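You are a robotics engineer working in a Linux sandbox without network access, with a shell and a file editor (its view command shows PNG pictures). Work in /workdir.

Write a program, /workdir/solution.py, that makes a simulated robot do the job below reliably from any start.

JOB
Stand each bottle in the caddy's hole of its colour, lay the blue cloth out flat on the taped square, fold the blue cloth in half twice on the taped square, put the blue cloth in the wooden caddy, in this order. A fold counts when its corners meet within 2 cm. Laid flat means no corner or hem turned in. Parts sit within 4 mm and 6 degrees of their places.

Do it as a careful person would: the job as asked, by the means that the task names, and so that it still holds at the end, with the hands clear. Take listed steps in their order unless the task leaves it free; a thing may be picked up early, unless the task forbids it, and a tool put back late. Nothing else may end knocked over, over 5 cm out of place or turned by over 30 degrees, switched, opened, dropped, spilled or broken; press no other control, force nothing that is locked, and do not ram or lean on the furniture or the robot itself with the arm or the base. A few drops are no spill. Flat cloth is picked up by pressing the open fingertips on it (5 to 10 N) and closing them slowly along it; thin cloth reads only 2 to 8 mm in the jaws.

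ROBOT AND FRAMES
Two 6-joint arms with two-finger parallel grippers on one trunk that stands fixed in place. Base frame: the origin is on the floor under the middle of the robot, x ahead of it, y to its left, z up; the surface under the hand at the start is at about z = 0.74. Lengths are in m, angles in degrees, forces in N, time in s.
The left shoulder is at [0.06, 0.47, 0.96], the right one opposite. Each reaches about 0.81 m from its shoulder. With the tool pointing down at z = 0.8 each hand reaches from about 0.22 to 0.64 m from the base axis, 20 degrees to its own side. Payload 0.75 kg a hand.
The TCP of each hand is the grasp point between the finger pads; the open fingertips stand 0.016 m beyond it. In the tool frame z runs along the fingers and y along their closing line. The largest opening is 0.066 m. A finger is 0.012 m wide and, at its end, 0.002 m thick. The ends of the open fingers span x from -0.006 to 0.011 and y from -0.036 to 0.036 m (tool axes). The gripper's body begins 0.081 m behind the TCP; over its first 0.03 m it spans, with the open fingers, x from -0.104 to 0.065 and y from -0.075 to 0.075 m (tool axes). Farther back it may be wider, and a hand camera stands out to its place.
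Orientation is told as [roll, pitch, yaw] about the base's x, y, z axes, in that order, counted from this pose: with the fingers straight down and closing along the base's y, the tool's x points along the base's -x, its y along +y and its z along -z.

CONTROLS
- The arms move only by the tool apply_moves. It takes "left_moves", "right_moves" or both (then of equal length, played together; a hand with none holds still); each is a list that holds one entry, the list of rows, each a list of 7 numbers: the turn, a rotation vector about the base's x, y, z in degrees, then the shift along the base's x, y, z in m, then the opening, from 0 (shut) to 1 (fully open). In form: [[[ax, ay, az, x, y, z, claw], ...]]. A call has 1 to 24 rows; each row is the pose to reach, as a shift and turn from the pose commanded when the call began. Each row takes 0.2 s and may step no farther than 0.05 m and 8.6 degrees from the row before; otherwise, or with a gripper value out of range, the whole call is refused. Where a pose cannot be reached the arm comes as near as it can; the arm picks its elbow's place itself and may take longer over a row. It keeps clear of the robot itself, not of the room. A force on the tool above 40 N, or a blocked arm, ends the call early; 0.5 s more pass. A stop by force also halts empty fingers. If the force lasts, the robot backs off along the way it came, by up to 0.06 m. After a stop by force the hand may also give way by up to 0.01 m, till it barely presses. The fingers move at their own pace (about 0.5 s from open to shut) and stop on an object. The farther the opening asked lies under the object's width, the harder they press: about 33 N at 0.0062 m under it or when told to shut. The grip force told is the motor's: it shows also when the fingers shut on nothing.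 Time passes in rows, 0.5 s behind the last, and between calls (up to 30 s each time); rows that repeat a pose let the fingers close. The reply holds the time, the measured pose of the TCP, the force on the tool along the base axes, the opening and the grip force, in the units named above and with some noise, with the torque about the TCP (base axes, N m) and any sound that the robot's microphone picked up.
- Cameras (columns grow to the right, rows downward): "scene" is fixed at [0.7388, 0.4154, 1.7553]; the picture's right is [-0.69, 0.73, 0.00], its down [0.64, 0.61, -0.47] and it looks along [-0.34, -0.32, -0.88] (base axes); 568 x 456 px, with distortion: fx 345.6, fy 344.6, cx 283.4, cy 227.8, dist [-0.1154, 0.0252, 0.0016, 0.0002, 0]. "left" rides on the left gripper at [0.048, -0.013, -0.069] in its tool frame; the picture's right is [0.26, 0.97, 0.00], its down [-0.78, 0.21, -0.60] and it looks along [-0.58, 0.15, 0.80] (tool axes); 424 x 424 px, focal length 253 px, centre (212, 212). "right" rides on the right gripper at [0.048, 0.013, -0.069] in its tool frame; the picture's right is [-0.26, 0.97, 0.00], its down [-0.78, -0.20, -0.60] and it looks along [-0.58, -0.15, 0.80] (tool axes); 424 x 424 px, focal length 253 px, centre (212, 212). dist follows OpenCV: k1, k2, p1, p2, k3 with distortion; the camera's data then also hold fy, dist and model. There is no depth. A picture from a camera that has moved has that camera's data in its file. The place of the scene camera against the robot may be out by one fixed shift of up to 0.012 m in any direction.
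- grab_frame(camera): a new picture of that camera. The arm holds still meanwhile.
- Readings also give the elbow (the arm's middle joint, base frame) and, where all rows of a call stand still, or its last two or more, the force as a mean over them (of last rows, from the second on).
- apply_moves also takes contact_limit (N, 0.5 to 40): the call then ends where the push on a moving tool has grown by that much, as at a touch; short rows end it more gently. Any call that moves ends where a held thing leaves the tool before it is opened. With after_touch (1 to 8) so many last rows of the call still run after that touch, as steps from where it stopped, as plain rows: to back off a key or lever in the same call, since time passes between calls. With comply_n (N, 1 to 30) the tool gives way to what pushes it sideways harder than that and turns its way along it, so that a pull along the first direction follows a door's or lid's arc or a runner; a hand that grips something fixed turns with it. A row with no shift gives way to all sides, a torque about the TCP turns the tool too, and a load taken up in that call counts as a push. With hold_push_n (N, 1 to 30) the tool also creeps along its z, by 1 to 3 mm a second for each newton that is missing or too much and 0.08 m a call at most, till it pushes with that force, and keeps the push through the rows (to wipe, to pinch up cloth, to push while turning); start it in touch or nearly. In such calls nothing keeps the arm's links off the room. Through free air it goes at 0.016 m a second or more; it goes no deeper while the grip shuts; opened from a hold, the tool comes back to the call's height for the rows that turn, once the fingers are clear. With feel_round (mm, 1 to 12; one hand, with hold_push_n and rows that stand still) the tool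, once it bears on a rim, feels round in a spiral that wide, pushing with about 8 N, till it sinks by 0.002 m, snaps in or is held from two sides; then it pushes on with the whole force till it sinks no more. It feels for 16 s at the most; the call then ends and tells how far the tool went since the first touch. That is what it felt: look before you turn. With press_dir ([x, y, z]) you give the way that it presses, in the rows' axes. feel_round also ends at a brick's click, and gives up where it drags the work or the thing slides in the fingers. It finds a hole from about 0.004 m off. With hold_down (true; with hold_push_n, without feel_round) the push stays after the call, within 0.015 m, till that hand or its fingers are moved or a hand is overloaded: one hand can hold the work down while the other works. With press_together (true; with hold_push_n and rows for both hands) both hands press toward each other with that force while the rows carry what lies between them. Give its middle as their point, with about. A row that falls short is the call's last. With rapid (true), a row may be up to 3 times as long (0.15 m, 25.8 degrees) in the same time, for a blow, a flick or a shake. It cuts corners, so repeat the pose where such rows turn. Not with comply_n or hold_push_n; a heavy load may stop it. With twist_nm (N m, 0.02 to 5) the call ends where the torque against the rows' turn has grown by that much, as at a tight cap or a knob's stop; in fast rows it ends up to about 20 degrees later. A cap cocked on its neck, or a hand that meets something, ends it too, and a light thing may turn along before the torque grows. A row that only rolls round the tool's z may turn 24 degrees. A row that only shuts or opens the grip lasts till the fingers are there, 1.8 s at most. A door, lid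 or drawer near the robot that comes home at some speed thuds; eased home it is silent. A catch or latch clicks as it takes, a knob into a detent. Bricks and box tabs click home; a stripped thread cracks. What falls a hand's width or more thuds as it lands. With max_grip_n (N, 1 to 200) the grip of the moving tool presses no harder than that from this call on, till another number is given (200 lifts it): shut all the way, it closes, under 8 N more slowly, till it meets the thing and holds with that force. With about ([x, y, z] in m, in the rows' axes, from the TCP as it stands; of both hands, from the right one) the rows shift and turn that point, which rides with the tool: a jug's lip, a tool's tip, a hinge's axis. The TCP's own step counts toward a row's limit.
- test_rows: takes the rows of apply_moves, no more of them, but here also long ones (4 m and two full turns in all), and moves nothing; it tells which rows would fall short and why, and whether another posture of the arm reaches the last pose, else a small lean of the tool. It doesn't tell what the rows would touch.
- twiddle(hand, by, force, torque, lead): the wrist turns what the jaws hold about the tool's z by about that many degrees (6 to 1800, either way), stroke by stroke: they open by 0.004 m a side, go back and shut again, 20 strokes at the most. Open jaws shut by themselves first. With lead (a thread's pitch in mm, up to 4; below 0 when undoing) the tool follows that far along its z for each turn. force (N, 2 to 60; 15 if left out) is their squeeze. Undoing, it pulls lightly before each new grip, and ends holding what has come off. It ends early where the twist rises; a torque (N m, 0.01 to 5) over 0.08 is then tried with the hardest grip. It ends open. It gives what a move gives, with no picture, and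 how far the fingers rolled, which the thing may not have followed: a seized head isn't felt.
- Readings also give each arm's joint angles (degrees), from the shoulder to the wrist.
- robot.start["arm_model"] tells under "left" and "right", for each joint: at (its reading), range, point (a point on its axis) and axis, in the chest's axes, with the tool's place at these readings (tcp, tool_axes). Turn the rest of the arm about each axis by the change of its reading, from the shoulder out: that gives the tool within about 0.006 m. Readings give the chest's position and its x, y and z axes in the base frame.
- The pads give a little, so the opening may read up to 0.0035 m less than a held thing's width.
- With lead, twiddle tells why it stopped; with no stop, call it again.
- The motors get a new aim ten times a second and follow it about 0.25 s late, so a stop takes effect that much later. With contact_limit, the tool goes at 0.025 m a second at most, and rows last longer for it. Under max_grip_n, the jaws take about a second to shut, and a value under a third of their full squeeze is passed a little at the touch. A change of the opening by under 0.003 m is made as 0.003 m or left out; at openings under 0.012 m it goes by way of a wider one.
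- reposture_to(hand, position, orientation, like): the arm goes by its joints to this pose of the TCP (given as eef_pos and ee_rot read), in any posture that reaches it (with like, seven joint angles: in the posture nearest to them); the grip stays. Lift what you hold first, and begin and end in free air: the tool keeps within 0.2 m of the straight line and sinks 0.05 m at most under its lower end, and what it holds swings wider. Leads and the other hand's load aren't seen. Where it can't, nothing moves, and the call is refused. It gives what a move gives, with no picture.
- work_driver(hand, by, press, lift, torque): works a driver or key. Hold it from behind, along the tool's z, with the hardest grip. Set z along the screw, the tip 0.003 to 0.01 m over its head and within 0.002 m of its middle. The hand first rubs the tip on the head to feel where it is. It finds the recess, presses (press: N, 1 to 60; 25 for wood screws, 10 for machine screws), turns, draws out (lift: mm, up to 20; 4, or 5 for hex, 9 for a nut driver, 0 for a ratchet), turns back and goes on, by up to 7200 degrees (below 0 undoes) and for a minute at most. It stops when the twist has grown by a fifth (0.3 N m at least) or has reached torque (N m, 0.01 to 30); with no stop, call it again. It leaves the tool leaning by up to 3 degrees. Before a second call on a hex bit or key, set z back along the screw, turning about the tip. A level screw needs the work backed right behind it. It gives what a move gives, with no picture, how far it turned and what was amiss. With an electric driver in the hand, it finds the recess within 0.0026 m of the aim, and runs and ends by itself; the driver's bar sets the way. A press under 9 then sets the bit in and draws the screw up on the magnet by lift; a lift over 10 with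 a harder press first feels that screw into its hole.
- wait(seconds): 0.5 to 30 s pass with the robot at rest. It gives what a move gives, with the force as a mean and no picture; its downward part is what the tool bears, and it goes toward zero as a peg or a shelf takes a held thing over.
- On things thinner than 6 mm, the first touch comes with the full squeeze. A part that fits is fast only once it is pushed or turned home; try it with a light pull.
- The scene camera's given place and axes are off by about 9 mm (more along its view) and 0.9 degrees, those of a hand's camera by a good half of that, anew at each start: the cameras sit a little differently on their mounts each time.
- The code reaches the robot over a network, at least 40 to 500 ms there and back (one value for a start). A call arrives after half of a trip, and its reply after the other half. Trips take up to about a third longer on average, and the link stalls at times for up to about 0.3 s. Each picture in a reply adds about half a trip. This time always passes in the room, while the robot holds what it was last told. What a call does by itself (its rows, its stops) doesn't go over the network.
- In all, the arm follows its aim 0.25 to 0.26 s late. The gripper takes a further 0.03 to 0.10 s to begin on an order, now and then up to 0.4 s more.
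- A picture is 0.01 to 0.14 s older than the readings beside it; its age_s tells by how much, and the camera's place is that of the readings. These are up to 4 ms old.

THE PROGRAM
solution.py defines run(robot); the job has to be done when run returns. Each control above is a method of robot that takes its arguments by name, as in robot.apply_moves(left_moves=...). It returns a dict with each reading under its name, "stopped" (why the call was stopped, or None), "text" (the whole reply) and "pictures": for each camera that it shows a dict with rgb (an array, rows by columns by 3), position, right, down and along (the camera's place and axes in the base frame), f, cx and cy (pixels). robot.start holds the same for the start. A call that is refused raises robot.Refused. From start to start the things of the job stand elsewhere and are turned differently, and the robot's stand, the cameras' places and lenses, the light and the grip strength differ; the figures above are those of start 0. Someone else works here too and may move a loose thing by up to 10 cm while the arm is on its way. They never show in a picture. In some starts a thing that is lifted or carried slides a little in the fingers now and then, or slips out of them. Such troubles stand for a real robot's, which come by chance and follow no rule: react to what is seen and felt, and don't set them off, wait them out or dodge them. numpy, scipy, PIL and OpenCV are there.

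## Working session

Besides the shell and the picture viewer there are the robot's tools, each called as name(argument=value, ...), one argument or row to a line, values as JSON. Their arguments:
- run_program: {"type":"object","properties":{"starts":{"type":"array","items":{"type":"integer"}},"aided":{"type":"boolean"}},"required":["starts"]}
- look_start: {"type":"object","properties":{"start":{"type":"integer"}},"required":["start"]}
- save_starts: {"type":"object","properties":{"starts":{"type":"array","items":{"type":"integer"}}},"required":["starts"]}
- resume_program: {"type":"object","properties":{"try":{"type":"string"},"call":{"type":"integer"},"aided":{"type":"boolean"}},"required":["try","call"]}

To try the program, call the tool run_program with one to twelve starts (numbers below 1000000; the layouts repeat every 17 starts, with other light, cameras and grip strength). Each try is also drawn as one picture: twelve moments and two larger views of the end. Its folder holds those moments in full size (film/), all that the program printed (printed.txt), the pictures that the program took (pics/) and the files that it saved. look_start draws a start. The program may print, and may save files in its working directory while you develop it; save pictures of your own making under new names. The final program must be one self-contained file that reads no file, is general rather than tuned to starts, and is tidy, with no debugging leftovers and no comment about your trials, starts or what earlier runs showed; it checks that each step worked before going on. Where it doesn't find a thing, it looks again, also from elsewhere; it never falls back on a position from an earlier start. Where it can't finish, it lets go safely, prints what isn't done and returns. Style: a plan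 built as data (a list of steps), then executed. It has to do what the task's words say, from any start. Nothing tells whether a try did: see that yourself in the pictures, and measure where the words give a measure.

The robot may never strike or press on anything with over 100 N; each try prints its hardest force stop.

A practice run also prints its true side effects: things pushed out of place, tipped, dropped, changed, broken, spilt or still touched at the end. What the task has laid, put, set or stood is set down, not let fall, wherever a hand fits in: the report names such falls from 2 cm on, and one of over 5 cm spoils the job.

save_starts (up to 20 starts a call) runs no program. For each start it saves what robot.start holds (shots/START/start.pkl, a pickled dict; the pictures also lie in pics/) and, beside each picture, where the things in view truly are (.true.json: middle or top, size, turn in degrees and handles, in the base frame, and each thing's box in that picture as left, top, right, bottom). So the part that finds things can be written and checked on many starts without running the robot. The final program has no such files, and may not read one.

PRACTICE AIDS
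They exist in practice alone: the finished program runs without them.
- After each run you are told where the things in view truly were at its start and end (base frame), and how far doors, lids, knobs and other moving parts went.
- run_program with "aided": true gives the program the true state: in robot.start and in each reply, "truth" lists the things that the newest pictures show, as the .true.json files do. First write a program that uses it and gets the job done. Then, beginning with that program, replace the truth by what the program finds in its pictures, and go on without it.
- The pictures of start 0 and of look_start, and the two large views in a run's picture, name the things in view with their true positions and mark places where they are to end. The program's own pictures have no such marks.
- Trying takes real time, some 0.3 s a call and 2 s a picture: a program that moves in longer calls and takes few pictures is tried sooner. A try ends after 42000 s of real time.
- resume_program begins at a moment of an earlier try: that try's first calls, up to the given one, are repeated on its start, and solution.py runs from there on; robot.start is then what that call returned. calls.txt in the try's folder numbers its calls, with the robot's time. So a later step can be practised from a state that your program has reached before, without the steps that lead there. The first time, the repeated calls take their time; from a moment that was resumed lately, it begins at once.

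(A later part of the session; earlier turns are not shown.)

```bash
cd /workdir && for s in 36 37 38 39 40 41 42 43 44 45 46 47; do echo "== $s"; grep -E "END|AGAIN|FOLD|STOW|not done|Not done|t=" runs/028_start$s/out.txt | cut -c1-150 | head -40; done | head -250
```

```text
== 36
[0 t=0.0] {'bites': (0.023, 0.028), 'insets': (0.016, 0.035), 'tip_bite': 0.03, 'fold': 'Q', 'theta': 22, 'stow_bite': 0.034, 'sweep': 1.0, 'leans': (
[12 t=10.4] calibrated [(3, np.True_), (3, np.True_)] [-0.4312 -0.0024  0.    ]
[13 t=13.1] DONE find the taped square
[17 t=17.1]   in hole white 0.59 [0.3  0.93 0.81 1.41]
[17 t=17.1]   rated [(0.85, 'teal', [-0.17, -0.408]), (0.81, 'white', [-0.159, -0.343]), (0.8, 'violet', [-0.159, -0.251]), (0.69, 'black', [-0.103, -
[17 t=17.1] BOTTLES caddy [-0.0664 -0.3492] 0.0 btvw true [-0.0675 -0.35    0.756 ] stood {} loose {'teal': ([1.5, 1.6], 0.0, 0), 'white': ([0.4, 0.7]
[19 t=21.9] close white 30 [-37.9 -17.4] 0.54 true ([-37.5, -16.7], 0.0, 0)
[19 t=21.9] MISHAP stand each bottle in its hole the white bottle may have been moved
[25 t=29.2]   in hole white 0.58 [0.33 1.02 0.78 1.47]
[25 t=29.2]   rated [(0.85, 'teal', [-0.17, -0.409]), (0.82, 'white', [-0.159, -0.343]), (0.79, 'violet', [-0.159, -0.251]), (0.7, 'black', [-0.102, -
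[25 t=29.2] BOTTLES caddy [-0.0664 -0.3489] 0.0 btvw true [-0.0675 -0.35    0.756 ] stood {} loose {'teal': ([1.9, 1.2], 0.0, 0), 'white': ([0.0, 0.7]
[27 t=33.5] close white 30 [2.4 0.6] 0.43 true ([2.4, 1.3], 0.0, 0)
[28 t=35.7]       settle {'right': [1.8, -1.0, 0.5]}
[29 t=37.2]       settle {'right': [-0.9, 0.2, -0.1]}
[32 t=41.0]   hold [-1.2 -0.5 -0.6] [0.7 0.2] [0.57, 0.57, 0.57, 0.57] foot [-159.6 -341.8   25.5] true ([0.4, 0.2], 0.026, 0)
[34 t=46.9]   hold [ 0.4 -0.2 -0.5] [-0.4  0.6] [0.56, 0.56, 0.56, 0.56] foot [ -67.8 -265.6   37.2] true ([0.2, 1.4], 0.038, 0)
[34 t=46.9]   ring 0.37 miss [-0.6 -0.7  0.2]
[35 t=49.4] entered right p [-0.0664 -0.2653  0.8123] miss mm [ 0.1 -0.9  0.9] deg 0.4 F [1.2 0.6 2.4] op 0.0328
[37 t=50.7]   hold [-1.1  4.7 -0.1] [ 0.2 -3. ] [0.53, 0.53, 0.51, 0.52] foot [ -67.  -259.4    6.1] true ([-1.0, 6.6], 0.007, 1)
[42 t=59.2]   in hole white 0.78 [0.08 0.65 0.66 0.88]
[42 t=59.2]   rated [(0.84, 'teal', [-0.171, -0.408]), (0.79, 'violet', [-0.159, -0.251]), (0.7, 'black', [-0.102, -0.506]), (0.67, 'white', [-0.149, 
[42 t=59.2] BOTTLES caddy [-0.0664 -0.3492] 0.3 btvw true [-0.0675 -0.35    0.756 ] stood {'white': ([-0.8, 0.4], 0.005, 0)} loose {'teal': ([0.7, 1.6
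[44 t=64.6] close violet 85 [-1.1 -1.9] 0.54 true ([0.0, -1.2], 0.0, 0)
[45 t=66.7]       settle {'right': [-0.4, 2.1, -3.2]}
[46 t=68.2]       settle {'right': [-0.3, -1.0, -0.6]}
[49 t=71.7]   hold [ 0.2  0.2 -0.5] [ 0.1 -0.3] [0.68, 0.68, 0.69, 0.68] foot [-159.5 -253.    22.5] true ([0.5, 2.0], 0.023, 0)
[51 t=76.1]   hold [-0.  -0.3 -0. ] [-0.1  0.6] [0.67, 0.66, 0.66, 0.57] foot [ -67.4 -320.7   39. ] true ([0.6, 1.3], 0.04, 0)
[51 t=76.1]   ring 0.44 miss [-0.4 -0.4  2. ]
[52 t=78.8] entered right p [-0.067  -0.3198  0.8127] miss mm [-0.2  0.   2. ] deg 0.1 F [1.5 0.6 3. ] op 0.0328
[54 t=80.1]   hold [-0.8 -1.4  0.3] [0.3 1.2] [0.61, 0.61, 0.61, 0.61] foot [ -68.5 -321.1    6.4] true ([-0.5, 0.9], 0.007, 0)
[59 t=88.4]   in hole white 0.76 [0.08 0.63 0.67 0.74]
[59 t=88.4]   in hole violet 0.82 [1.26 0.   1.37 0.5 ]
[59 t=88.4]   rated [(0.85, 'teal', [-0.17, -0.408]), (0.67, 'black', [-0.102, -0.506]), (0.28, 'white', [0.213, -0.175])]
[59 t=88.4] BOTTLES caddy [-0.0661 -0.3489] 0.2 btvw true [-0.0675 -0.35    0.756 ] stood {'white': ([-0.4, 0.7], 0.005, 0), 'violet': ([1.8, 1.0], 0.
[61 t=92.6] close teal 57 [ 0.4 -0.2] 0.67 true ([1.9, 1.4], 0.0, 0)
[62 t=95.1]       settle {'right': [-0.1, 0.2, -0.9]}
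[65 t=98.8]   hold [-0.2 -0.7 -0.7] [-0.6 -0.2] [0.65, 0.66, 0.65, 0.65] foot [-169.5 -408.    23. ] true ([1.5, 2.0], 0.024, 1)
[67 t=101.5]   hold [ 0.1 -0.2 -0.1] [0.2 0.6] [0.66, 0.66, 0.67, 0.66] foot [-133.4 -395.6   46.2] true ([0.6, 1.4], 0.047, 0)
[69 t=105.1]   hold [-0.  -0.7  0.3] [-0.2  0. ] [0.7, 0.7, 0.7, 0.7] foot [ -66.3 -374.1   37.7] true ([0.7, 1.9], 0.038, 0)
[69 t=105.1]   ring 0.55 miss [0.7 2.4 0.7]
== 37
[0 t=0.0] {'bites': (0.023, 0.028), 'insets': (0.016, 0.035), 'tip_bite': 0.03, 'fold': 'P', 'theta': 22, 'stow_bite': 0.034, 'sweep': 1.0, 'leans': (
[12 t=10.0] calibrated [(3, np.True_), (3, np.True_)] [-0.4297 -0.0041  0.    ]
[13 t=12.6] DONE find the taped square
[17 t=16.6]   in hole white 0.54 [0.21 0.8  0.77 1.31]
[17 t=16.6]   rated [(0.8, 'black', [-0.152, -0.325]), (0.8, 'violet', [-0.142, -0.241]), (0.79, 'white', [-0.152, -0.381]), (0.75, 'teal', [-0.162, -
[17 t=16.6] BOTTLES caddy [-0.0667 -0.3488] 0.0 btvw true [-0.0675 -0.35    0.756 ] stood {} loose {'black': ([0.4, 1.2], 0.0, 0), 'violet': ([0.7, 1.
[19 t=20.8] close white 62 [0.1 0.8] 0.56 true ([0.7, 2.1], 0.0, 0)
[20 t=22.8]       settle {'right': [0.5, -0.1, 2.0]}
[23 t=26.2]   hold [ 0.5  0.1 -1.7] [-0.4  0.4] [0.6, 0.59, 0.59, 0.59] foot [-151.  -381.    25.3] true ([1.0, 1.0], 0.027, 1)
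[25 t=30.9]   hold [ 0.1  0.1 -0.2] [0.1 0.6] [0.58, 0.58, 0.58, 0.58] foot [ -66.6 -268.5   34.3] true ([0.4, 1.5], 0.036, 0)
[25 t=30.9]   ring 0.36 miss [-0.1 -3.  -2.7]
[27 t=33.6]   hold [-0.1 -0.1 -0.1] [ 0.1 -0.1] [0.6, 0.6, 0.6, 0.6] foot [ -65.2 -267.5   38.4] true ([0.8, 1.5], 0.04, 1)
[27 t=33.6]   ring 0.37 miss [ 1.3 -1.8  1.4]
[29 t=36.2]   hold [0.1 0.  0.1] [-0.2 -0. ] [0.61, 0.61, 0.61, 0.6] foot [ -64.5 -267.8   37.5] true ([0.5, 2.2], 0.039, 1)
[29 t=36.2]   ring 0.36 miss [ 2.  -2.3  0.5]
[31 t=38.9]   hold [-0.   0.2 -0. ] [0.3 0. ] [0.6, 0.6, 0.6, 0.6] foot [ -66.9 -266.9   36.5] true ([0.1, 2.1], 0.038, 1)
[31 t=38.9]   ring 0.37 miss [-0.  -1.2 -0.5]
[32 t=41.6] entered right p [-0.0666 -0.2656  0.8109] miss mm [-0.   0.9 -0.1] deg 0.3 F [0.3 1.5 3.2] op 0.0328
[34 t=43.4]   hold [ 0.1 -0.1 -0.1] [-0.1 -0.4] [0.55, 0.55, 0.55, 0.55] foot [ -65.9 -266.3    6.5] true ([0.1, 1.7], 0.008, 1)
[39 t=52.1]   in hole white 0.75 [0.06 0.63 0.64 0.79]
[39 t=52.1]   rated [(0.82, 'black', [-0.152, -0.325]), (0.8, 'violet', [-0.143, -0.241]), (0.75, 'teal', [-0.162, -0.491]), (0.53, 'white', [0.083, -
[39 t=52.1] BOTTLES caddy [-0.067  -0.3491] 0.0 btvw true [-0.0675 -0.35    0.756 ] stood {'white': ([0.0, 1.4], 0.005, 0)} loose {'black': ([0.0, 1.2
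[41 t=56.7] close violet 35 [ 0.4 -0.6] 0.69 true ([0.8, 0.9], 0.0, 0)
[42 t=58.6]       settle {'right': [0.3, 0.4, 1.5]}
[45 t=62.0]   hold [ 0.9  0.3 -1.3] [ 0.7 -0.1] [0.66, 0.66, 0.67, 0.45] foot [-141.9 -241.6   24.2] true ([-0.9, 1.4], 0.025, 1)
[47 t=66.9]   hold [ 0.1 -0.3 -0.1] [-0.4 -0.1] [0.68, 0.68, 0.68, 0.45] foot [ -66.8 -322.3   38.9] true ([1.2, 1.7], 0.04, 1)
[47 t=66.9]   ring 0.44 miss [ 0.  -0.8  1.9]
[48 t=69.4] entered right p [-0.0659 -0.3216  0.8131] miss mm [1.4 0.8 3.3] deg 0.7 F [-1.5  1.8  9.7] op 0.0328
[50 t=70.6]   hold [ -1.3 -10.8  -0.8] [-1.2  4.6] [0.48, 0.5, 0.49, 0.41] foot [ -64.4 -327.9    8.1] true ([-0.4, -21.9], 0.019, 35)
[55 t=78.4]   in hole white 0.52 [0.1  0.56 0.78 0.76]
[55 t=78.4]   rated [(0.8, 'black', [-0.151, -0.324]), (0.73, 'teal', [-0.162, -0.491]), (0.53, 'white', [0.082, -0.214]), (0.52, 'white', [0.079, -0.
[55 t=78.4] BOTTLES caddy [-0.066  -0.3503] 1.2 btvw true [-0.0665 -0.352   0.756 ] stood {} loose {'black': ([0.8, 1.6], 0.0, 0), 'teal': ([0.9, 1.1]
[57 t=83.8]   rated [(0.76, 'black', [-0.152, -0.325]), (0.7, 'teal', [-0.161, -0.492]), (0.56, 'white', [0.081, -0.198]), (0.52, 'white', [0.078, -0.
[57 t=83.8] BOTTLES caddy [-0.0657 -0.3506] 0.3 btvw true [-0.0665 -0.352   0.756 ] stood {} loose {'black': ([0.0, 0.9], 0.0, 0), 'teal': ([1.6, 0.0]
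[59 t=88.6]   rated [(0.76, 'black', [-0.152, -0.325]), (0.7, 'teal', [-0.161, -0.492]), (0.53, 'white', [0.083, -0.201]), (0.53, 'white', [0.079, -0.
[59 t=88.6] BOTTLES caddy [-0.066  -0.3506] 0.0 btvw true [-0.0665 -0.352   0.756 ] stood {} loose {'black': ([0.0, 0.9], 0.0, 0), 'teal': ([1.6, 0.0]
[61 t=95.1]   rated [(0.76, 'black', [-0.152, -0.325]), (0.7, 'teal', [-0.161, -0.492]), (0.53, 'white', [0.083, -0.201]), (0.53, 'white', [0.079, -0.
[61 t=95.1] BOTTLES caddy [-0.0657 -0.3506] -1.5 btvw true [-0.0665 -0.352   0.756 ] stood {} loose {'black': ([0.0, 0.9], 0.0, 0), 'teal': ([1.6, 0.0
[63 t=103.9]   rated [(0.76, 'black', [-0.152, -0.325]), (0.7, 'teal', [-0.161, -0.492]), (0.49, 'white', [-0.156, -0.083]), (0.46, 'white', [-0.159, 
[63 t=103.9] BOTTLES caddy [-0.0657 -0.3506] -1.5 btvw true [-0.0665 -0.352   0.756 ] stood {} loose {'black': ([0.0, 0.9], 0.0, 0), 'teal': ([1.6, 0.
== 38
[0 t=0.0] {'bites': (0.023, 0.028), 'insets': (0.016, 0.035), 'tip_bite': 0.042, 'fold': 'Q', 'theta': 22, 'stow_bite': 0.034, 'sweep': 1.0, 'leans': 
[12 t=9.5] calibrated [(3, np.True_), (3, np.True_)] [-0.4413  0.002   0.    ]
[13 t=11.9] DONE find the taped square
[17 t=15.7]   in hole white 0.54 [0.21 0.79 0.77 1.23]
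[17 t=15.7]   rated [(0.82, 'black', [-0.154, -0.345]), (0.8, 'white', [-0.169, -0.422]), (0.79, 'violet', [-0.164, -0.243]), (0.78, 'teal', [-0.113, 
[17 t=15.7] BOTTLES caddy [-0.0664 -0.3495] 0.0 btvw true [-0.0675 -0.35    0.756 ] stood {} loose {'black': ([0.9, 0.2], 0.0, 0), 'white': ([1.2, 1.1
[19 t=20.0] close white 52 [0.6 0.1] 0.56 true ([1.8, 1.2], 0.0, 0)
[20 t=22.0]       settle {'right': [0.0, 1.9, 0.2]}
[23 t=25.4]   hold [-0.3 -0.9 -2.2] [0.1 0.5] [0.54, 0.54, 0.54, 0.54] foot [-165.7 -419.4   25. ] true ([2.3, 1.6], 0.027, 0)
[25 t=30.6]   hold [-0.1 -0.2 -0.5] [0.4 0.3] [0.61, 0.61, 0.61, 0.61] foot [ -67.9 -264.9   36.8] true ([1.1, 3.1], 0.039, 1)
[25 t=30.6]   ring 0.38 miss [-1.7 -1.4 -0.2]
[27 t=33.3]   hold [-0.1  0.1  0.2] [0.2 0. ] [0.64, 0.64, 0.64, 0.64] foot [ -66.3 -263.2   36.5] true ([0.7, 3.8], 0.038, 1)
[27 t=33.3]   ring 0.39 miss [-0.1  0.7 -0.5]
[28 t=35.6] entered right p [-0.0668 -0.2646  0.8109] miss mm [-0.3 -0.  -0.2] deg 0.6 F [ 1.6 -0.6  3. ] op 0.0325
[30 t=36.8]   hold [-0.1  2.5  0.1] [-0.  -1.5] [0.61, 0.6, 0.6, 0.6] foot [ -65.3 -258.8    6.4] true ([1.7, 6.2], 0.008, 0)
[35 t=45.2]   in hole white 0.75 [0.09 0.66 0.66 0.88]
[35 t=45.2]   rated [(0.82, 'black', [-0.154, -0.345]), (0.81, 'violet', [-0.164, -0.242]), (0.77, 'teal', [-0.112, -0.579]), (0.22, 'white', [0.213, 
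[35 t=45.2] BOTTLES caddy [-0.066  -0.3491] 0.0 btvw true [-0.0675 -0.35    0.756 ] stood {'white': ([1.0, -0.6], 0.005, 0)} loose {'black': ([0.8, 0.
[37 t=49.9] close violet 86 [-0.5 -3.4] 0.56 true ([0.1, -1.5], 0.0, 0)
[38 t=51.8]       settle {'right': [-2.0, 0.1, 1.8]}
[39 t=53.3]       settle {'right': [-0.1, 0.0, -0.0]}
[42 t=56.7]   hold [ 0.2  0.8 -0.9] [0.3 0.4] [0.71, 0.71, 0.71, 0.71] foot [-163.7 -242.3   23.5] true ([0.3, 1.7], 0.025, 0)
[44 t=59.4]   hold [-0.1 -0.1  0. ] [ 0.1 -0.2] [0.72, 0.72, 0.71, 0.72] foot [-130.6 -279.7   45.8] true ([0.4, 3.3], 0.047, 1)
[46 t=62.9]   hold [ 0.1 -0.1  0.1] [ 0.1 -0.1] [0.7, 0.69, 0.7, 0.62] foot [ -67.  -319.2   36.9] true ([1.0, 2.8], 0.039, 0)
[46 t=62.9]   ring 0.45 miss [-0.2  0.9 -0.1]
[47 t=65.7] entered right p [-0.0652 -0.3236  0.8149] miss mm [ 0.8 -0.9  2.5] deg 0.3 F [-1.6  0.2  7.7] op 0.0325
[50 t=68.0]   hold [-0.  -0.1  0.3] [-0.1 -0.5] [0.72, 0.72, 0.72, 0.67] foot [ -68.2 -317.    39.7] true ([0.8, 3.0], 0.041, 1)
[50 t=68.0]   ring 0.45 miss [-1.6  3.3  2.7]
[52 t=70.6]   hold [-0.3  0.2  0.1] [ 0.  -0.3] [0.72, 0.72, 0.72, 0.63] foot [ -63.9 -318.    36.6] true ([1.1, 3.0], 0.038, 1)
[52 t=70.6]   ring 0.44 miss [ 2.5  1.9 -0.4]
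[54 t=72.9]   hold [ 0.3 -0.1 -0.1] [0.1 0.1] [0.71, 0.71, 0.7, 0.65] foot [ -66.1 -318.3   38.4] true ([0.9, 2.7], 0.04, 0)
[54 t=72.9]   ring 0.46 miss [0.5 1.4 1.4]
[55 t=75.4] entered right p [-0.0659 -0.3213  0.8074] miss mm [ 0.5  0.  -1.1] deg 0.5 F [1.9 0.5 4.2] op 0.0325
[57 t=76.5]   hold [ 0.2 -2.   0.5] [-0.5  1.2] [0.65, 0.64, 0.64, 0.59] foot [ -64.9 -320.2    4.2] true ([1.1, 0.8], 0.005, 0)
[62 t=84.6]   in hole white 0.74 [0.08 0.63 0.68 0.81]
[62 t=84.6]   in hole violet 0.78 [1.23 0.   1.3  0.45]
[62 t=84.6]   rated [(0.82, 'black', [-0.154, -0.344]), (0.79, 'teal', [-0.112, -0.578]), (0.53, 'white', [-0.154, -0.174]), (0.25, 'white', [0.214, -
[62 t=84.6] BOTTLES caddy [-0.066  -0.3492] 0.5 btvw true [-0.0675 -0.35    0.756 ] stood {'white': ([0.3, -0.6], 0.005, 0), 'violet': ([-0.2, 0.7], 0
[64 t=88.8] close teal 17 [ 0.6 -2.2] 0.63 true ([0.0, 0.5], 0.0, 0)
[65 t=90.5]       settle {'right': [-1.2, 0.0, 1.3]}
== 39
[0 t=0.0] {'bites': (0.023, 0.028), 'insets': (0.016, 0.035), 'tip_bite': 0.042, 'fold': 'P', 'theta': 22, 'stow_bite': 0.034, 'sweep': 1.0, 'leans': 
[12 t=10.9] calibrated [(3, np.True_), (3, np.True_)] [-0.424  -0.0029  0.    ]
[13 t=13.8] DONE find the taped square
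[17 t=17.9]   in hole white 0.52 [0.26 0.9  0.77 1.36]
[17 t=17.9]   rated [(0.82, 'black', [-0.161, -0.314]), (0.81, 'teal', [-0.152, -0.376]), (0.68, 'white', [-0.156, -0.514]), (0.65, 'violet', [-0.093,
[17 t=17.9] BOTTLES caddy [-0.0667 -0.3489] 0.0 btvw true [-0.0675 -0.35    0.756 ] stood {} loose {'black': ([-0.1, 1.5], 0.0, 0), 'teal': ([-0.4, 2.
[19 t=22.4] close white 28 [0.8 0.6] 0.44 true ([1.2, 2.4], 0.0, 0)
[20 t=24.6]       settle {'right': [2.6, 0.4, -1.5]}
[21 t=26.1]       settle {'right': [0.7, 0.2, -0.6]}
[24 t=29.7]   hold [-1.7 -1.5  0. ] [-0.9 -0.1] [0.51, 0.51, 0.51, 0.51] foot [-153.6 -514.2   24.2] true ([0.4, 1.8], 0.025, 1)
[26 t=32.8]   hold [ 0.1  0.  -0.4] [0.6 0.4] [0.5, 0.5, 0.5, 0.5] foot [-134.  -466.    44.6] true ([-1.0, 1.0], 0.046, 0)
[28 t=37.9]   hold [ 0.  -0.1 -0.1] [-0.1  0.1] [0.61, 0.61, 0.62, 0.44] foot [ -62.4 -265.3   38.9] true ([0.6, -0.3], 0.04, 1)
[28 t=37.9]   ring 0.39 miss [3.9 2.6 1.9]
[30 t=40.6]   hold [ 0.2  0.1 -0. ] [-0.1 -0.1] [0.59, 0.59, 0.59, 0.59] foot [ -65.9 -269.4   37.3] true ([1.1, -0.4], 0.038, 1)
[30 t=40.6]   ring 0.36 miss [ 0.6 -1.5  0.3]
[32 t=43.5]   hold [-0.1  0.  -0. ] [0.7 0. ] [0.58, 0.58, 0.58, 0.58] foot [ -66.4 -268.5   36.4] true ([0.6, -0.5], 0.038, 1)
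[32 t=43.5]   ring 0.36 miss [-0.1 -1.  -0.6]
[33 t=46.2] entered right p [-0.0667 -0.2673  0.8104] miss mm [ 0.3  0.8 -0.2] deg 0.3 F [1.2 0.6 2.3] op 0.0327
[35 t=47.5]   hold [-0.2  1.3  0.3] [-0.1 -1.1] [0.55, 0.53, 0.53, 0.35] foot [ -64.4 -266.4    4.6] true ([1.6, 0.6], 0.005, 1)
[40 t=56.0]   in hole white 0.74 [0.09 0.64 0.68 0.86]
[40 t=56.0]   rated [(0.83, 'teal', [-0.152, -0.376]), (0.8, 'black', [-0.161, -0.314]), (0.67, 'violet', [-0.093, -0.507]), (0.52, 'white', [-0.154, 
[40 t=56.0] BOTTLES caddy [-0.0667 -0.3488] 0.0 btvw true [-0.0675 -0.35    0.756 ] stood {'white': ([-0.7, 0.7], 0.005, 0)} loose {'teal': ([0.0, 2.4
[42 t=59.8] close violet 33 [ 7.4 47.9] 0.57 true ([8.0, 51.0], 0.0, 0)
[42 t=59.8] MISHAP stand each bottle in its hole the violet bottle may have been moved
[48 t=67.9]   in hole white 0.74 [0.1  0.68 0.67 0.87]
[48 t=67.9]   rated [(0.82, 'black', [-0.161, -0.314]), (0.81, 'teal', [-0.152, -0.375]), (0.68, 'violet', [-0.093, -0.507]), (0.53, 'white', [-0.154,
[48 t=67.9] BOTTLES caddy [-0.0664 -0.3488] 0.0 btvw true [-0.0675 -0.35    0.756 ] stood {'white': ([-0.4, 0.8], 0.005, 0)} loose {'black': ([-0.4, 1
[50 t=72.0] close violet 33 [0.2 0.1] 0.63 true ([0.8, 3.2], 0.0, 0)
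[51 t=74.1]       settle {'right': [-0.5, -1.2, 0.2]}
[54 t=77.8]   hold [-0.3 -0.3  0.2] [ 0.3 -0.2] [0.62, 0.62, 0.62, 0.43] foot [ -93.2 -507.5   25.4] true ([-0.2, 2.5], 0.025, 0)
[56 t=82.9]   hold [ 0.3 -0.6 -0.1] [-0.5  0.2] [0.68, 0.69, 0.68, 0.46] foot [ -64.5 -321.6   38.8] true ([1.5, -0.6], 0.04, 1)
[56 t=82.9]   ring 0.44 miss [1.7 0.9 1.8]
[58 t=85.7]   hold [-0.1  0.2  0. ] [ 0.6 -0.2] [0.69, 0.69, 0.69, 0.45] foot [ -64.2 -321.8   37.2] true ([0.8, 0.2], 0.038, 1)
[58 t=85.7]   ring 0.44 miss [1.8 0.7 0.2]
[60 t=88.7]   hold [-0.1 -0.  -0. ] [0.2 0.2] [0.67, 0.67, 0.67, 0.46] foot [ -65.  -324.3   36.7] true ([1.0, -0.3], 0.037, 0)
[60 t=88.7]   ring 0.42 miss [ 1.2 -1.6 -0.3]
[62 t=91.2]   hold [ 0.1 -0.  -0. ] [ 0.  -0.2] [0.67, 0.66, 0.66, 0.46] foot [ -65.4 -321.7   36.6] true ([1.6, 0.3], 0.037, 1)
[62 t=91.2]   ring 0.44 miss [ 0.8  1.  -0.4]
[63 t=93.9] entered right p [-0.0659 -0.3228  0.8077] miss mm [ 0.6 -0.5 -0.2] deg 0.7 F [0.5 0.9 1.6] op 0.0327
[65 t=95.2]   hold [-0.9 -1.2  0.2] [0.9 1.1] [0.6, 0.61, 0.6, 0.51] foot [ -65.2 -325.4    6.1] true ([-0.2, -2.4], 0.006, 1)
== 40
[0 t=0.0] {'bites': (0.023, 0.028), 'insets': (0.016, 0.035), 'tip_bite': 0.03, 'fold': 'Q', 'theta': 22, 'stow_bite': 0.034, 'sweep': 1.0, 'leans': (
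[12 t=10.0] calibrated [(3, np.True_), (3, np.True_)] [-0.4331  0.0051  0.    ]
[13 t=12.6] DONE find the taped square
[17 t=16.6]   in hole white 0.52 [0.33 0.97 0.82 1.42]
[17 t=16.6]   rated [(0.82, 'teal', [-0.14, -0.397]), (0.79, 'black', [-0.16, -0.298]), (0.78, 'violet', [-0.159, -0.217]), (0.73, 'white', [-0.133, -
[17 t=16.6] BOTTLES caddy [-0.066  -0.3491] 0.3 btvw true [-0.0675 -0.35    0.756 ] stood {} loose {'teal': ([1.6, 1.9], 0.0, 0), 'black': ([0.6, 0.9]
[19 t=21.6] close white 25 [-0.4  0.9] 0.49 true ([0.8, 2.8], 0.0, 0)
[20 t=23.6]       settle {'right': [0.3, 0.9, 3.0]}
[21 t=25.1]       settle {'right': [-0.9, 1.1, 1.4]}
[24 t=28.6]   hold [ 0.4 -0.1 -2.5] [0.5 0. ] [0.49, 0.49, 0.49, 0.49] foot [-131.4 -533.3   20.6] true ([1.6, 2.7], 0.024, 0)
[26 t=34.6]   hold [ 0.1  0.1 -0.4] [-0.1  0.3] [0.58, 0.58, 0.59, 0.59] foot [ -65.3 -264.9   37.9] true ([2.7, 3.1], 0.04, 1)
[26 t=34.6]   ring 0.36 miss [-0.4 -0.7  0.9]
[27 t=37.4] entered right p [-0.0645 -0.2649  0.8172] miss mm [2.2 2.1 4. ] deg 0.6 F [-0.1  1.8 11.6] op 0.0326
[30 t=39.9]   hold [-0.3 -6.6  0.4] [-0.2  7. ] [0.62, 0.63, 0.62, 0.48] foot [ -61.4 -270.    38.8] true ([2.6, -3.0], 0.041, 6)
[30 t=39.9]   ring 0.33 miss [ 3.5 -6.2  1.8]
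[32 t=42.6]   hold [ 0.1  0.  -0.1] [0.2 0.2] [0.61, 0.61, 0.61, 0.6] foot [ -62.4 -265.3   35.5] true ([2.6, 3.7], 0.038, 1)
[32 t=42.6]   ring 0.36 miss [ 2.6 -1.1 -1.5]
[34 t=45.3]   hold [-0.1 -0.2  0.6] [-0.2 -0.3] [0.59, 0.59, 0.59, 0.42] foot [ -64.  -263.2   38.1] true ([3.0, 3.8], 0.04, 1)
[34 t=45.3]   ring 0.37 miss [1.1 0.8 1.1]
[35 t=47.8] entered right p [-0.0655 -0.2657  0.8117] miss mm [-0.   0.1  0.5] deg 0.3 F [0.6 1.6 3.6] op 0.0323
[37 t=49.0]   hold [-0.2  1.4 -0.4] [ 0.2 -1.2] [0.56, 0.55, 0.55, 0.56] foot [ -62.7 -262.6    4.6] true ([2.3, 5.4], 0.007, 1)
[42 t=57.4]   in hole white 0.72 [0.07 0.64 0.65 0.87]
[42 t=57.4]   rated [(0.85, 'teal', [-0.14, -0.396]), (0.8, 'black', [-0.16, -0.298]), (0.79, 'violet', [-0.159, -0.217]), (0.59, 'white', [-0.127, -0
[42 t=57.4] BOTTLES caddy [-0.0657 -0.3491] 0.2 btvw true [-0.0675 -0.35    0.756 ] stood {'white': ([0.0, 1.4], 0.005, 0)} loose {'teal': ([2.0, 2.6]
[44 t=62.8] close violet 48 [-0.9 -2.1] 0.58 true ([0.2, -0.7], 0.0, 0)
[45 t=64.7]       settle {'right': [1.2, -0.1, 5.0]}
[46 t=66.2]       settle {'right': [0.6, -0.6, -0.6]}
[49 t=69.7]   hold [ 1.5  1.1 -0.6] [ 0.2 -0.1] [0.65, 0.66, 0.66, 0.43] foot [-156.7 -214.9   23.4] true ([2.3, 2.1], 0.025, 0)
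[51 t=72.8]   hold [-0.1 -0.2 -0.3] [-0.2  0.1] [0.66, 0.65, 0.65, 0.45] foot [-126.5 -258.6   44.6] true ([3.5, 2.4], 0.046, 0)
[53 t=77.3]   hold [-0.1 -0.8 -0. ] [-0.1  0. ] [0.65, 0.65, 0.65, 0.47] foot [ -64.4 -321.3   39.6] true ([2.6, 2.7], 0.041, 0)
[53 t=77.3]   ring 0.43 miss [ 0.  -1.4  2.6]
[55 t=79.8]   hold [-0.3  0.1  0.2] [0.6 0.3] [0.69, 0.68, 0.68, 0.48] foot [ -63.2 -320.2   35.7] true ([1.8, 2.8], 0.037, 1)
[55 t=79.8]   ring 0.43 miss [ 1.  -0.7 -1.3]
[56 t=82.1] entered right p [-0.0645 -0.3215  0.8146] miss mm [-0.   0.7  3.5] deg 0.4 F [0.5 1.5 5.8] op 0.0323
[59 t=84.7]   hold [-0.1 -0.2  0.1] [-0.3 -0.2] [0.7, 0.7, 0.7, 0.47] foot [ -62.  -319.5   38.7] true ([3.0, 2.5], 0.04, 1)
[59 t=84.7]   ring 0.43 miss [2.4 0.4 1.7]
[61 t=87.2]   hold [0.1 0.1 0. ] [-0.2 -0.2] [0.69, 0.69, 0.69, 0.46] foot [ -63.2 -320.7   36.4] true ([2.8, 3.3], 0.038, 1)
[61 t=87.2]   ring 0.42 miss [ 1.2 -0.8 -0.6]
[62 t=89.7] entered right p [-0.0646 -0.3217  0.8094] miss mm [-0.3  0.6 -0.8] deg 0.3 F [-0.5  0.1  2.2] op 0.0323
[64 t=90.9]   hold [-0.   1.6  0.5] [-0.2 -1.3] [0.66, 0.66, 0.66, 0.56] foot [ -62.7 -317.2    5.5] true ([2.3, 4.8], 0.006, 0)
== 41
[0 t=0.0] {'bites': (0.023, 0.028), 'insets': (0.016, 0.035), 'tip_bite': 0.03, 'fold': 'P', 'theta': 22, 'stow_bite': 0.034, 'sweep': 1.0, 'leans': (
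[12 t=9.4] calibrated [(3, np.True_), (3, np.True_)] [-0.4344  0.0025  0.    ]
[13 t=11.7] DONE find the taped square
[17 t=15.4]   in hole white 0.53 [0.14 0.71 0.72 1.17]
[17 t=15.4]   rated [(0.8, 'violet', [-0.16, -0.211]), (0.79, 'black', [-0.148, -0.31]), (0.79, 'teal', [-0.058, -0.565]), (0.79, 'white', [-0.15, -0.
[17 t=15.4] BOTTLES caddy [-0.0667 -0.3491] 0.0 btvw true [-0.0675 -0.35    0.756 ] stood {} loose {'violet': ([1.0, 2.1], 0.0, 0), 'black': ([0.6, 0.
[19 t=19.8] close white 59 [48.8 26. ] 0.47 true ([49.3, 26.7], 0.0, 0)
[19 t=19.8] MISHAP stand each bottle in its hole the white bottle may have been moved
[25 t=26.4]   in hole white 0.54 [0.12 0.68 0.7  1.11]
[25 t=26.4]   rated [(0.8, 'violet', [-0.16, -0.211]), (0.8, 'black', [-0.148, -0.311]), (0.79, 'teal', [-0.058, -0.566]), (0.79, 'white', [-0.15, -0.
[25 t=26.4] BOTTLES caddy [-0.0664 -0.3491] 0.0 btvw true [-0.0675 -0.35    0.756 ] stood {} loose {'violet': ([1.0, 2.1], 0.0, 0), 'black': ([1.0, 0.
[27 t=30.4] close white 59 [48.3 38. ] 0.46 true ([49.4, 39.1], 0.0, 0)
[28 t=32.3]       settle {'right': [0.1, 0.4, 1.0]}
[31 t=35.7]   hold [ 0.2 -0.1 -1.6] [-0.1 -0.2] [0.56, 0.55, 0.56, 0.56] foot [-146.9 -387.5   25.4] true ([1.1, 2.5], 0.027, 1)
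[33 t=40.0]   hold [ 0.1 -0.4 -1.4] [0. 1.] [0.58, 0.58, 0.58, 0.58] foot [ -68.5 -265.    35.5] true ([0.5, 2.0], 0.038, 0)
[33 t=40.0]   ring 0.37 miss [-1.5 -1.  -1.5]
[35 t=42.5]   hold [ 0.  -0.   0.1] [0.1 0.1] [0.61, 0.61, 0.61, 0.61] foot [ -67.9 -263.    36.6] true ([1.1, 3.0], 0.039, 1)
[35 t=42.5]   ring 0.38 miss [-1.1  1.2 -0.4]
[37 t=44.8]   hold [-0.1 -0.   0.1] [ 0.1 -0. ] [0.61, 0.61, 0.61, 0.61] foot [ -66.7 -262.8   37.7] true ([0.3, 3.2], 0.04, 1)
[37 t=44.8]   ring 0.39 miss [0.3 1.2 0.7]
[38 t=47.4] entered right p [-0.0673 -0.2665  0.8108] miss mm [-0.2 -1.  -0.3] deg 0.1 F [0.4 0.3 2.3] op 0.0326
[40 t=48.8]   hold [-0.6 -1.1  0. ] [0.4 0.8] [0.56, 0.56, 0.56, 0.56] foot [ -68.3 -264.7    4.8] true ([-0.3, 2.3], 0.008, 1)
[45 t=56.7]   in hole white 0.74 [0.08 0.65 0.66 0.9 ]
[45 t=56.7]   rated [(0.8, 'violet', [-0.16, -0.211]), (0.79, 'black', [-0.148, -0.31]), (0.75, 'teal', [-0.058, -0.566]), (0.56, 'white', [-0.154, -0
[45 t=56.7] BOTTLES caddy [-0.0667 -0.3492] 0.0 btvw true [-0.0675 -0.35    0.756 ] stood {'white': ([1.3, 1.4], 0.005, 0)} loose {'violet': ([1.0, 1.
[47 t=61.1] close violet 90 [-0.3 -3.1] 0.53 true ([0.7, -1.4], 0.0, 0)
[48 t=63.5]       settle {'right': [-0.2, -0.1, -0.0]}
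[51 t=67.3]   hold [ 0.5  0.  -1.9] [-0.1  0.3] [0.72, 0.72, 0.72, 0.72] foot [-159.6 -207.7   23.9] true ([1.4, 2.3], 0.026, 0)
[53 t=70.2]   hold [-0.3  0.1  0.1] [0.1 0.1] [0.7, 0.7, 0.7, 0.6] foot [-132.7 -248.9   45.6] true ([0.3, 2.1], 0.048, 0)
[55 t=74.1]   hold [0.1 0.2 0.6] [0.  0.1] [0.68, 0.68, 0.68, 0.5] foot [ -66.8 -320.2   39.7] true ([1.2, 1.8], 0.042, 0)
[55 t=74.1]   ring 0.44 miss [-0.3  0.1  2.7]
[56 t=76.4] entered right p [-0.0667 -0.3228  0.8105] miss mm [0.3 0.1 0.5] deg 0.3 F [0.7 0.1 2.4] op 0.0326
[58 t=77.6]   hold [-1.3 -1.7 -0.1] [0.7 0.9] [0.67, 0.67, 0.67, 0.62] foot [ -67.5 -321.4    5.4] true ([-0.5, 0.6], 0.008, 1)
[63 t=85.5]   in hole white 0.73 [0.09 0.65 0.68 0.82]
[63 t=85.5]   in hole violet 0.76 [1.33 0.   1.41 0.53]
[63 t=85.5]   rated [(0.78, 'teal', [-0.058, -0.565]), (0.78, 'black', [-0.148, -0.311]), (0.51, 'white', [-0.154, -0.177]), (0.26, 'white', [0.213, -
[63 t=85.5] BOTTLES caddy [-0.0664 -0.3489] 0.3 btvw true [-0.0675 -0.35    0.756 ] stood {'white': ([1.2, 1.7], 0.005, 0), 'violet': ([1.5, 1.0], 0.0
[65 t=89.3] close teal 23 [-1.5 -0.6] 0.59 true ([-0.8, -0.1], 0.0, 0)
[66 t=91.0]       settle {'right': [-1.6, -0.6, 0.5]}
[69 t=94.3]   hold [ 0.6  0.2 -2.4] [0.4 0.1] [0.65, 0.65, 0.65, 0.65] foot [ -58.3 -566.9   23.6] true ([0.7, 0.1], 0.026, 0)
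== 42
[0 t=0.0] {'bites': (0.023, 0.028), 'insets': (0.016, 0.035), 'tip_bite': 0.042, 'fold': 'Q', 'theta': 22, 'stow_bite': 0.034, 'sweep': 0.6, 'leans': 
[12 t=13.6] calibrated [(3, np.True_), (3, np.True_)] [-0.4365 -0.0015  0.    ]
[13 t=17.0] DONE find the taped square
```

```bash
cd /workdir && python3 dev/t50.py 028 2>&1 | cut -c1-170
```

```text
== 028_start36 ["'tip_bite': 0.03", "'fold': 'Q'"]
   [121  -> 0.42
   [141 F l3.8 -> 0.29
   [181 O r2.0 T0.294 l2.0 -> 0.54
   [206 S16 b23 s-1 l2.0 r10.4 -> 0.98 [[257,273],-1,[4,10,8,22]] z [ 4 16  1 20]
   [231 S16 b23 s-1 l4.5 r5.8 -> 0.99 [[256,275],0,[6,7,13,5]] z [1 7 1 1]
   [257 S35 b23 s-1 l1.4 r2.3 -> 0.98 [[255,276],6,[7,14,7,10]] z [ 9 17  1  9]
   [286 S16 b23 s-1 l1.8 r2.2 -> 0.98 [[256,274],-6,[7,3,16,7]] z [1 1 1 2]
   [313 S16 b28 s-1 l2.3 r2.5 -> 0.98 [[257,277],-2,[3,15,5,11]] z [ 9 17 11  9]
   [336 F1 l2.5 r2.5 -> 0.53 [[128,278],-23,[5,7,4,4]] [12 15]
   [353 F2 14 l2.2 r0.0 !miss -> 0.52 [[130,274],-19,[8,5,6,6]] [276 273  15  11 266 262]
   [371 F2 20 l2.5 r0.0 !miss -> 0.52 [[129,274],-18,[6,5,4,5]] [273 269  14  10 266 261]
   [389 F2 20 l2.5 r0.0 !miss -> 0.51 [[129,273],-19,[7,4,6,6]] [268 273  16  10 256 262]
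   [405 F2 20 l13.1 r0.0 !miss -> 0.51 [[128,274],-25,[5,5,5,4]] [267 273  17  10 255 259]
   [430 F2 20 l2.2 r4.7 -> 0.29 [[163,144],11,[20,15,26,35]] [ 8 63 55 56 49 13]
   [469 O l2.0 T0.333 r1.8 -> 0.57
   [499 S16 b28 s-1 l2.0 r2.0 -> 0.88 [[241,260],-3,[4,9,4,14]] z [ 1 28  8  1]
   [520 S35 b28 s1 l0.0 r2.0 !miss -> 0.86 [[242,255],0,[5,6,13,13]] z [ 1 13  9  1]
== 028_start37 ["'tip_bite': 0.03", "'fold': 'P'"]
== 028_start38 ["'tip_bite': 0.042", "'fold': 'Q'"]
   [102  -> 0.31
   [123 F l5.5 -> 0.26
   [179 O l14.2 T0.186 r2.3 T0.251 l2.9 -> 0.53
   [213 S16 b23 s-1 l2.6 r2.3 -> 0.93 [271,252],0,[7,9,22,16]] z [1 2 3 1]
   [243 S35 b23 s-1 l10.7 r9.3 -> 0.96 [[273,254],2,[8,6,14,7]] z [6 2 1 1]
   [274 S35 b28 s-1 l2.0 r2.6 -> 0.99 [[275,255],4,[5,16,3,9]] z [1 3 3 1]
   [304 S16 b23 s-1 l6.7 r2.0 -> 0.98 [[277,254],-6,[11,6,13,4]] z [ 6  2 10  1]
   [328 F1 l2.6 r2.6 -> 0.52 [[138,258],-23,[10,5,5,6]] [9 9]
   [346 F2 17 l2.6 r0.0 !miss -> 0.52 [[139,256],-22,[11,6,4,7]] [ 12 249 255 241 247   9]
   [365 F2 24 l3.8 r0.0 !miss -> 0.51 [[138,256],-24,[10,7,3,7]] [ 12 247 246 238 238   5]
   [390 F2 20 l3.5 r2.3 -> 0.27 [[134,146],0,[13,25,10,5]] [25 11 16 21 29 10]
   STOW r7.0 -> END [19 12 12 13 21  8]
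   [414  -> 0.28
   [434 F r2.3 -> 0.35
   [477 O r2.6 T0.278 l2.0 -> 0.47
   [505 S16 b28 s-1 l2.6 r2.0 -> 0.98 [[256,275],0,[5,13,4,9]] z [3 5 5 6]
   [528 F1 l2.6 r2.6 -> 0.52 [[129,278],-23,[9,9,4,10]] [8 8]
== 028_start39 ["'tip_bite': 0.042", "'fold': 'P'"]
   [116  -> 0.39
   [140 F l2.3 -> 0.31
   [182 O l2.3 T0.311 r1.9 -> 0.6
   [223 O l2.3 T0.304 r2.3 -> 1.0 [[257,276],-7,[4,13,11,17]] z [ 2 10 13 12]
   [242 S16 b23 s-1 l2.3 r0.0 !miss -> 0.95 [[256,273],-2,[4,12,10,38]] z [ 3 10 11 17]
   [272 S16 b23 s-1 l1.9 r1.9 -> 1.0 [[257,276],-3,[7,3,14,10]] z [1 3 6 1]
   [295 F1 l2.7 r2.7 -> 0.53 [[128,278],-59,[10,8,9,5]] [10 18]
   [320 F2 14 l4.2 r3.4 -> 0.26 [[142,129],-1,[11,8,9,6]] [17 21 13  9 19 21]
   STOW r9.1 -> END [15 17  6  9 15 15]
   [344  -> 0.26
   [362 F r0.0 !miss -> 0.27
   [382 F r0.0 !miss -> 0.27
   [402 F r0.0 !miss -> 0.27
   [421 F r0.0 !miss -> 0.27
   [443 F r0.0 !miss -> 0.27
   [462 F r0.8 !he cloth is not in the fingers -> 0.27
   [480 F r0.4 !miss -> 0.26
== 028_start40 ["'tip_bite': 0.03", "'fold': 'Q'"]
   [126  -> 0.28
   [146 F l3.1 -> 0.27
   [161 O r0.0 !miss -> 0.3
   [205 O r2.7 T0.323 l2.0 -> 0.72
   [233 S35 b28 s-1 l2.0 r2.4 -> 0.98 [[256,275],-1,[7,8,8,4]] z [ 1 11  1  4]
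   [255 F1 l2.4 r2.7 -> 0.53 [[128,277],-20,[8,7,4,5]] [5 7]
   [274 F2 20 l2.7 r0.7 !miss -> 0.52 [[128,274],-22,[9,8,4,4]] [269 268   7   4 271 270]
   [297 F2 14 l3.4 r2.0 -> 0.27 [[148,137],1,[15,18,10,7]] [14 20 26  8 34 36]
   STOW r2.0 -> END [19 18 28 37 43 18]
   [322  -> 0.28
   [341 F r0.0 !miss -> 0.29
   [362 F r0.3 !miss -> 0.29
   [381 F r0.0 !miss -> 0.29
   [399 F r0.0 !miss -> 0.29
   [419 F r0.0 !miss -> 0.29
   [437 F r0.0 !miss -> 0.29
   [454 F r0.0 !miss -> 0.29
   [471 F r0.0 !miss -> 0.29
   [489 F r0.0 !miss -> 0.29
   [506 F r0.0 !miss -> 0.29
== 028_start41 ["'tip_bite': 0.03", "'fold': 'P'"]
   [106  -> 0.28
   [129 F l11.8 -> 0.26
   [168 O l3.0 T0.296 r2.2 -> 0.52
   [198 S16 b23 s-1 l8.9 r10.7 -> 0.81
   [227 S16 b23 s1 l12.2 r11.1 -> 0.8
   [245 S16 b23 s-1 l1.5 r0.0 !miss -> 0.79
   [271 S35 b23 s1 l2.6 r10.4 -> 0.81
   [309 O r2.6 T0.294 l2.2 -> 0.83
   [336 S35 b28 s-1 l2.2 r2.2 -> 0.88 [[241,257],-2,[5,4,11,4]] z [ 7 11 30  7]
   [365 S35 b28 s-1 l2.2 r3.7 -> 1.0 [[273,256],-7,[6,5,11,6]] z [6 1 1 2]
   [382 S35 b28 s-1 l0.0 r0.0 !miss -> 0.98 [[278,254],-5,[4,9,13,10]] z [5 1 1 1]
   [406 S35 b23 s-1 l2.6 r11.8 !left -> 0.48
   [445 O r2.2 T0.293 l3.0 -> 0.85
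   [473 S35 b28 s-1 l1.9 r3.7 -> 1.0 [[275,255],-3,[12,4,9,5]] z [12  1  1  4]
   [496 F1 l2.6 r2.6 -> 0.52 [[133,259],-59,[7,4,8,3]] [ 8 11]
   [520 F2 17 l4.1 r3.3 -> 0.27 [[140,144],-3,[13,11,13,15]] [14 14  7  8 21 20]
   STOW r4.4 -> END [ 5 22  9 18 14 30]
== 028_start42 ["'tip_bite': 0.042", "'fold': 'Q'"]
   [98  -> 0.37
   [121 F l5.9 -> 0.26
   [159 O l6.2 T0.257 r2.0 -> 0.56
   [184 S16 b28 s-1 l2.5 r2.8 -> 0.98 [[255,275],-2,[5,6,7,5]] z [6 1 3 1]
   [205 F1 l2.5 r2.5 -> 0.52 [[129,276],-22,[7,6,3,9]] [4 6]
   [229 F2 14 l4.8 r4.5 -> 0.27 [[142,129],0,[5,10,7,7]] [16 15  5  3 11 11]
   STOW r11.8 -> END [17 17 16  3 10  9]
   [253  -> 0.27
   [274 F r0.0 !miss -> 0.27
   [292 F r0.0 !miss -> 0.27
   [312 F r0.0 !miss -> 0.27
   [330 F r0.0 !miss -> 0.27
   [348 F r0.0 !miss -> 0.27
   [366 F r0.0 !miss -> 0.27
   [384 F r0.0 !miss -> 0.27
   [402 F r0.0 !miss -> 0.27
== 028_start43 ["'tip_bite': 0.042", "'fold': 'P'"]
   [117  -> 0.31
   [137 F l7.4 -> 0.25
   [174 O r2.2 T0.25 l3.0 -> 0.67
   [203 S16 b28 s-1 l3.0 r2.6 -> 0.65
   [235 S35 b23 s-1 l10.4 r10.4 -> 0.96 [[252,274],-6,[7,19,10,10]] z [10  1  1 14]
   [265 S35 b28 s-1 l2.6 r2.2 -> 0.99 [[258,274],1,[22,7,9,7]] z [21  4  1  1]
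   [309 O l2.2 T0.27 r2.6 -> 0.59
   [335 S16 b23 s-1 l4.4 r11.5 !left -> 0.37
   [395 O r3.3 T0.228 l2.2 T0.327 r2.6 -> 0.49
   [417 O l4.1 !ing cloth shows no tip to take -> 0.41
   [459 O l2.2 T0.289 r2.2 -> 0.67
   [486 S35 b23 s-1 l2.2 r2.6 -> 0.98 [[256,273],7,[13,12,6,22]] z [12 11  8 12]
   [512 S16 b23 s-1 l1.9 r5.6 !left -> 0.43
== 028_start44 ["'tip_bite': 0.03", "'fold': 'Q'"]
   [144  -> 0.3
   [168 F l2.9 -> 0.23
   [184 O r0.0 !miss -> 0.29
   [224 O r1.7 T0.292 l2.7 -> 0.66
   [255 S35 b28 s-1 l2.7 r2.3 -> 0.99 [[258,274],7,[5,8,6,8]] z [1 1 1 1]
   [280 F1 l2.3 r2.5 -> 0.51 [[128,276],-22,[9,4,14,7]] [2 3]
   [304 F2 17 l4.4 r2.1 -> 0.26 [[141,129],4,[4,22,7,5]] [13 14  4  2 11 12]
   STOW r8.0 -> END [14 13  4  3 13 12]
   [329  -> 0.25
   [347 F r0.0 !miss -> 0.25
   [365 F r0.0 !miss -> 0.25
   [391 F r0.6 -> 0.26
   [409 F r0.0 !miss -> 0.26
   [430 F r0.0 !miss -> 0.25
   [448 F r0.0 !miss -> 0.25
   [466 F r0.0 !miss -> 0.25
   [483 F r0.0 !miss -> 0.26
   [503 F r0.0 !miss -> 0.25
== 028_start45 ["'tip_bite': 0.03", "'fold': 'P'"]
   [120  -> 0.32
   [143 F l8.0 -> 0.23
   [183 O l2.7 T0.241 r1.9 -> 0.38
   [225 O r2.7 T0.271 l2.3 -> 0.62
   [262 O r1.7 T0.351 l1.9 -> 0.47
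   [303 O l1.9 T0.309 r2.1 -> 0.7
   [341 O r1.9 T0.32 l2.5 -> 0.99 [[279,257],0,[9,6,13,3]] z [11  1 12  1]
   [369 S16 b28 s-1 l1.9 r2.3 -> 0.96 [[274,255],3,[7,14,4,14]] z [1 1 5 1]
   [397 S16 b28 s-1 l2.1 r2.3 -> 1.0 [[276,257],3,[10,9,16,5]] z [12 10  9  1]
   [413 S16 b23 s-1 l0.0 r2.5 !miss -> 0.93 [274,251],-3,[34,9,17,7]] z [14  9  9  1]
   [442 S16 b28 s-1 l2.5 r2.7 -> 0.89 [[274,253],4,[8,51,6,16]] z [ 1 14 16  1]
   [480 O r2.3 T0.329 l1.5 -> 0.5
== 028_start46 ["'tip_bite': 0.042", "'fold': 'Q'"]
   [134  -> 0.47
   [155 F l10.9 -> 0.3
   [189 O r2.1 T0.295 l2.3 -> 0.99 [[274,255],7,[5,12,21,8]] z [ 1 10 15  1]
   [218 S35 b23 s-1 l1.6 r1.8 -> 1.0 [[276,255],-3,[9,4,6,13]] z [1 1 6 1]
   [234 S35 b23 s1 l0.0 r2.1 !miss -> 0.93 [[268,256],0,[15,24,7,12]] z [1 1 3 1]
   [252 S16 b23 s1 l1.6 r0.0 !miss -> 0.95 [[267,256],-2,[10,25,15,11]] z [ 1  1 12  1]
   [282 S16 b28 s1 l1.8 r2.6 -> 1.0 [[275,257],5,[8,9,6,14]] z [1 1 6 1]
   [303 F1 l2.6 r2.6 -> 0.52 [[139,256],-23,[9,3,3,9]] [ 5 10]
   [329 F2 20 l3.6 r2.1 -> 0.25 [[128,147],0,[4,31,14,13]] [10 24 15 26 16 11]
   STOW r3.9 -> END [14 21 19 30 28  6]
   [353  -> 0.27
   [373 F r8.1 -> 0.31
   [395 O r4.7 !ing cloth shows no tip to take -> 0.26
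   [431 O r3.6 T0.252 l3.4 -> 0.51
   [458 S16 b28 s-1 l2.6 r1.8 -> 0.99 [[276,255],-7,[8,10,12,15]] z [10  1  3 11]
   [482 F1 l2.6 r2.3 -> 0.52 [[138,256],-22,[10,4,7,10]] [ 8 19]
   [501 F2 20 l2.6 r4.9 !miss -> 0.51 [[137,257],-24,[11,5,12,15]] [ 24 248 246 226 225   6]
   [524 F2 14 l3.9 r3.9 -> 0.26 [[134,141],0,[10,11,11,12]] [15 27 27 19 14 12]
   STOW r10.9 -> END [15 41 35 29 22  8]
== 028_start47 ["'tip_bite': 0.042", "'fold': 'P'"]
   [114  -> 0.32
   [137 F l2.2 -> 0.33
   [197 O r2.3 T0.218 l2.5 T0.265 r2.3 -> 0.43
   [239 O r2.9 T0.263 l2.5 -> 0.64
   [269 S16 b23 s-1 l2.3 r5.6 -> 1.0 [[274,257],-4,[12,6,11,5]] z [11  3  1  1]
   [296 S35 b28 s1 l2.5 r3.4 -> 1.0 [[277,256],-1,[13,6,24,5]] z [11  1  1  1]
   [326 S16 b28 s-1 l2.2 r2.3 -> 0.99 [[277,255],8,[7,16,3,23]] z [ 1  1  3 21]
   [353 S16 b23 s-1 l2.3 r7.4 -> 0.99 [[275,255],-8,[15,6,18,6]] z [16  1  1  9]
   [383 S35 b28 s-1 l2.2 r2.3 -> 0.98 [[275,255],0,[3,14,10,22]] z [ 2  4  1 22]
   [414 S16 b23 s-1 l2.0 r5.6 -> 1.0 [[278,256],-3,[16,5,10,5]] z [16  4  3  5]
   [444 S35 b28 s-1 l2.3 r2.2 -> 0.99 [[275,256],-3,[6,18,8,7]] z [1 4 1 1]
   [473 S16 b23 s-1 l10.8 r2.0 -> 0.99 [[277,257],-4,[15,6,16,5]] z [15  1 13  7]
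   [506 S16 b23 s-1 l10.4 r2.0 -> 0.99 [[277,259],3,[5,11,6,12]] z [7 1 5 1]
```

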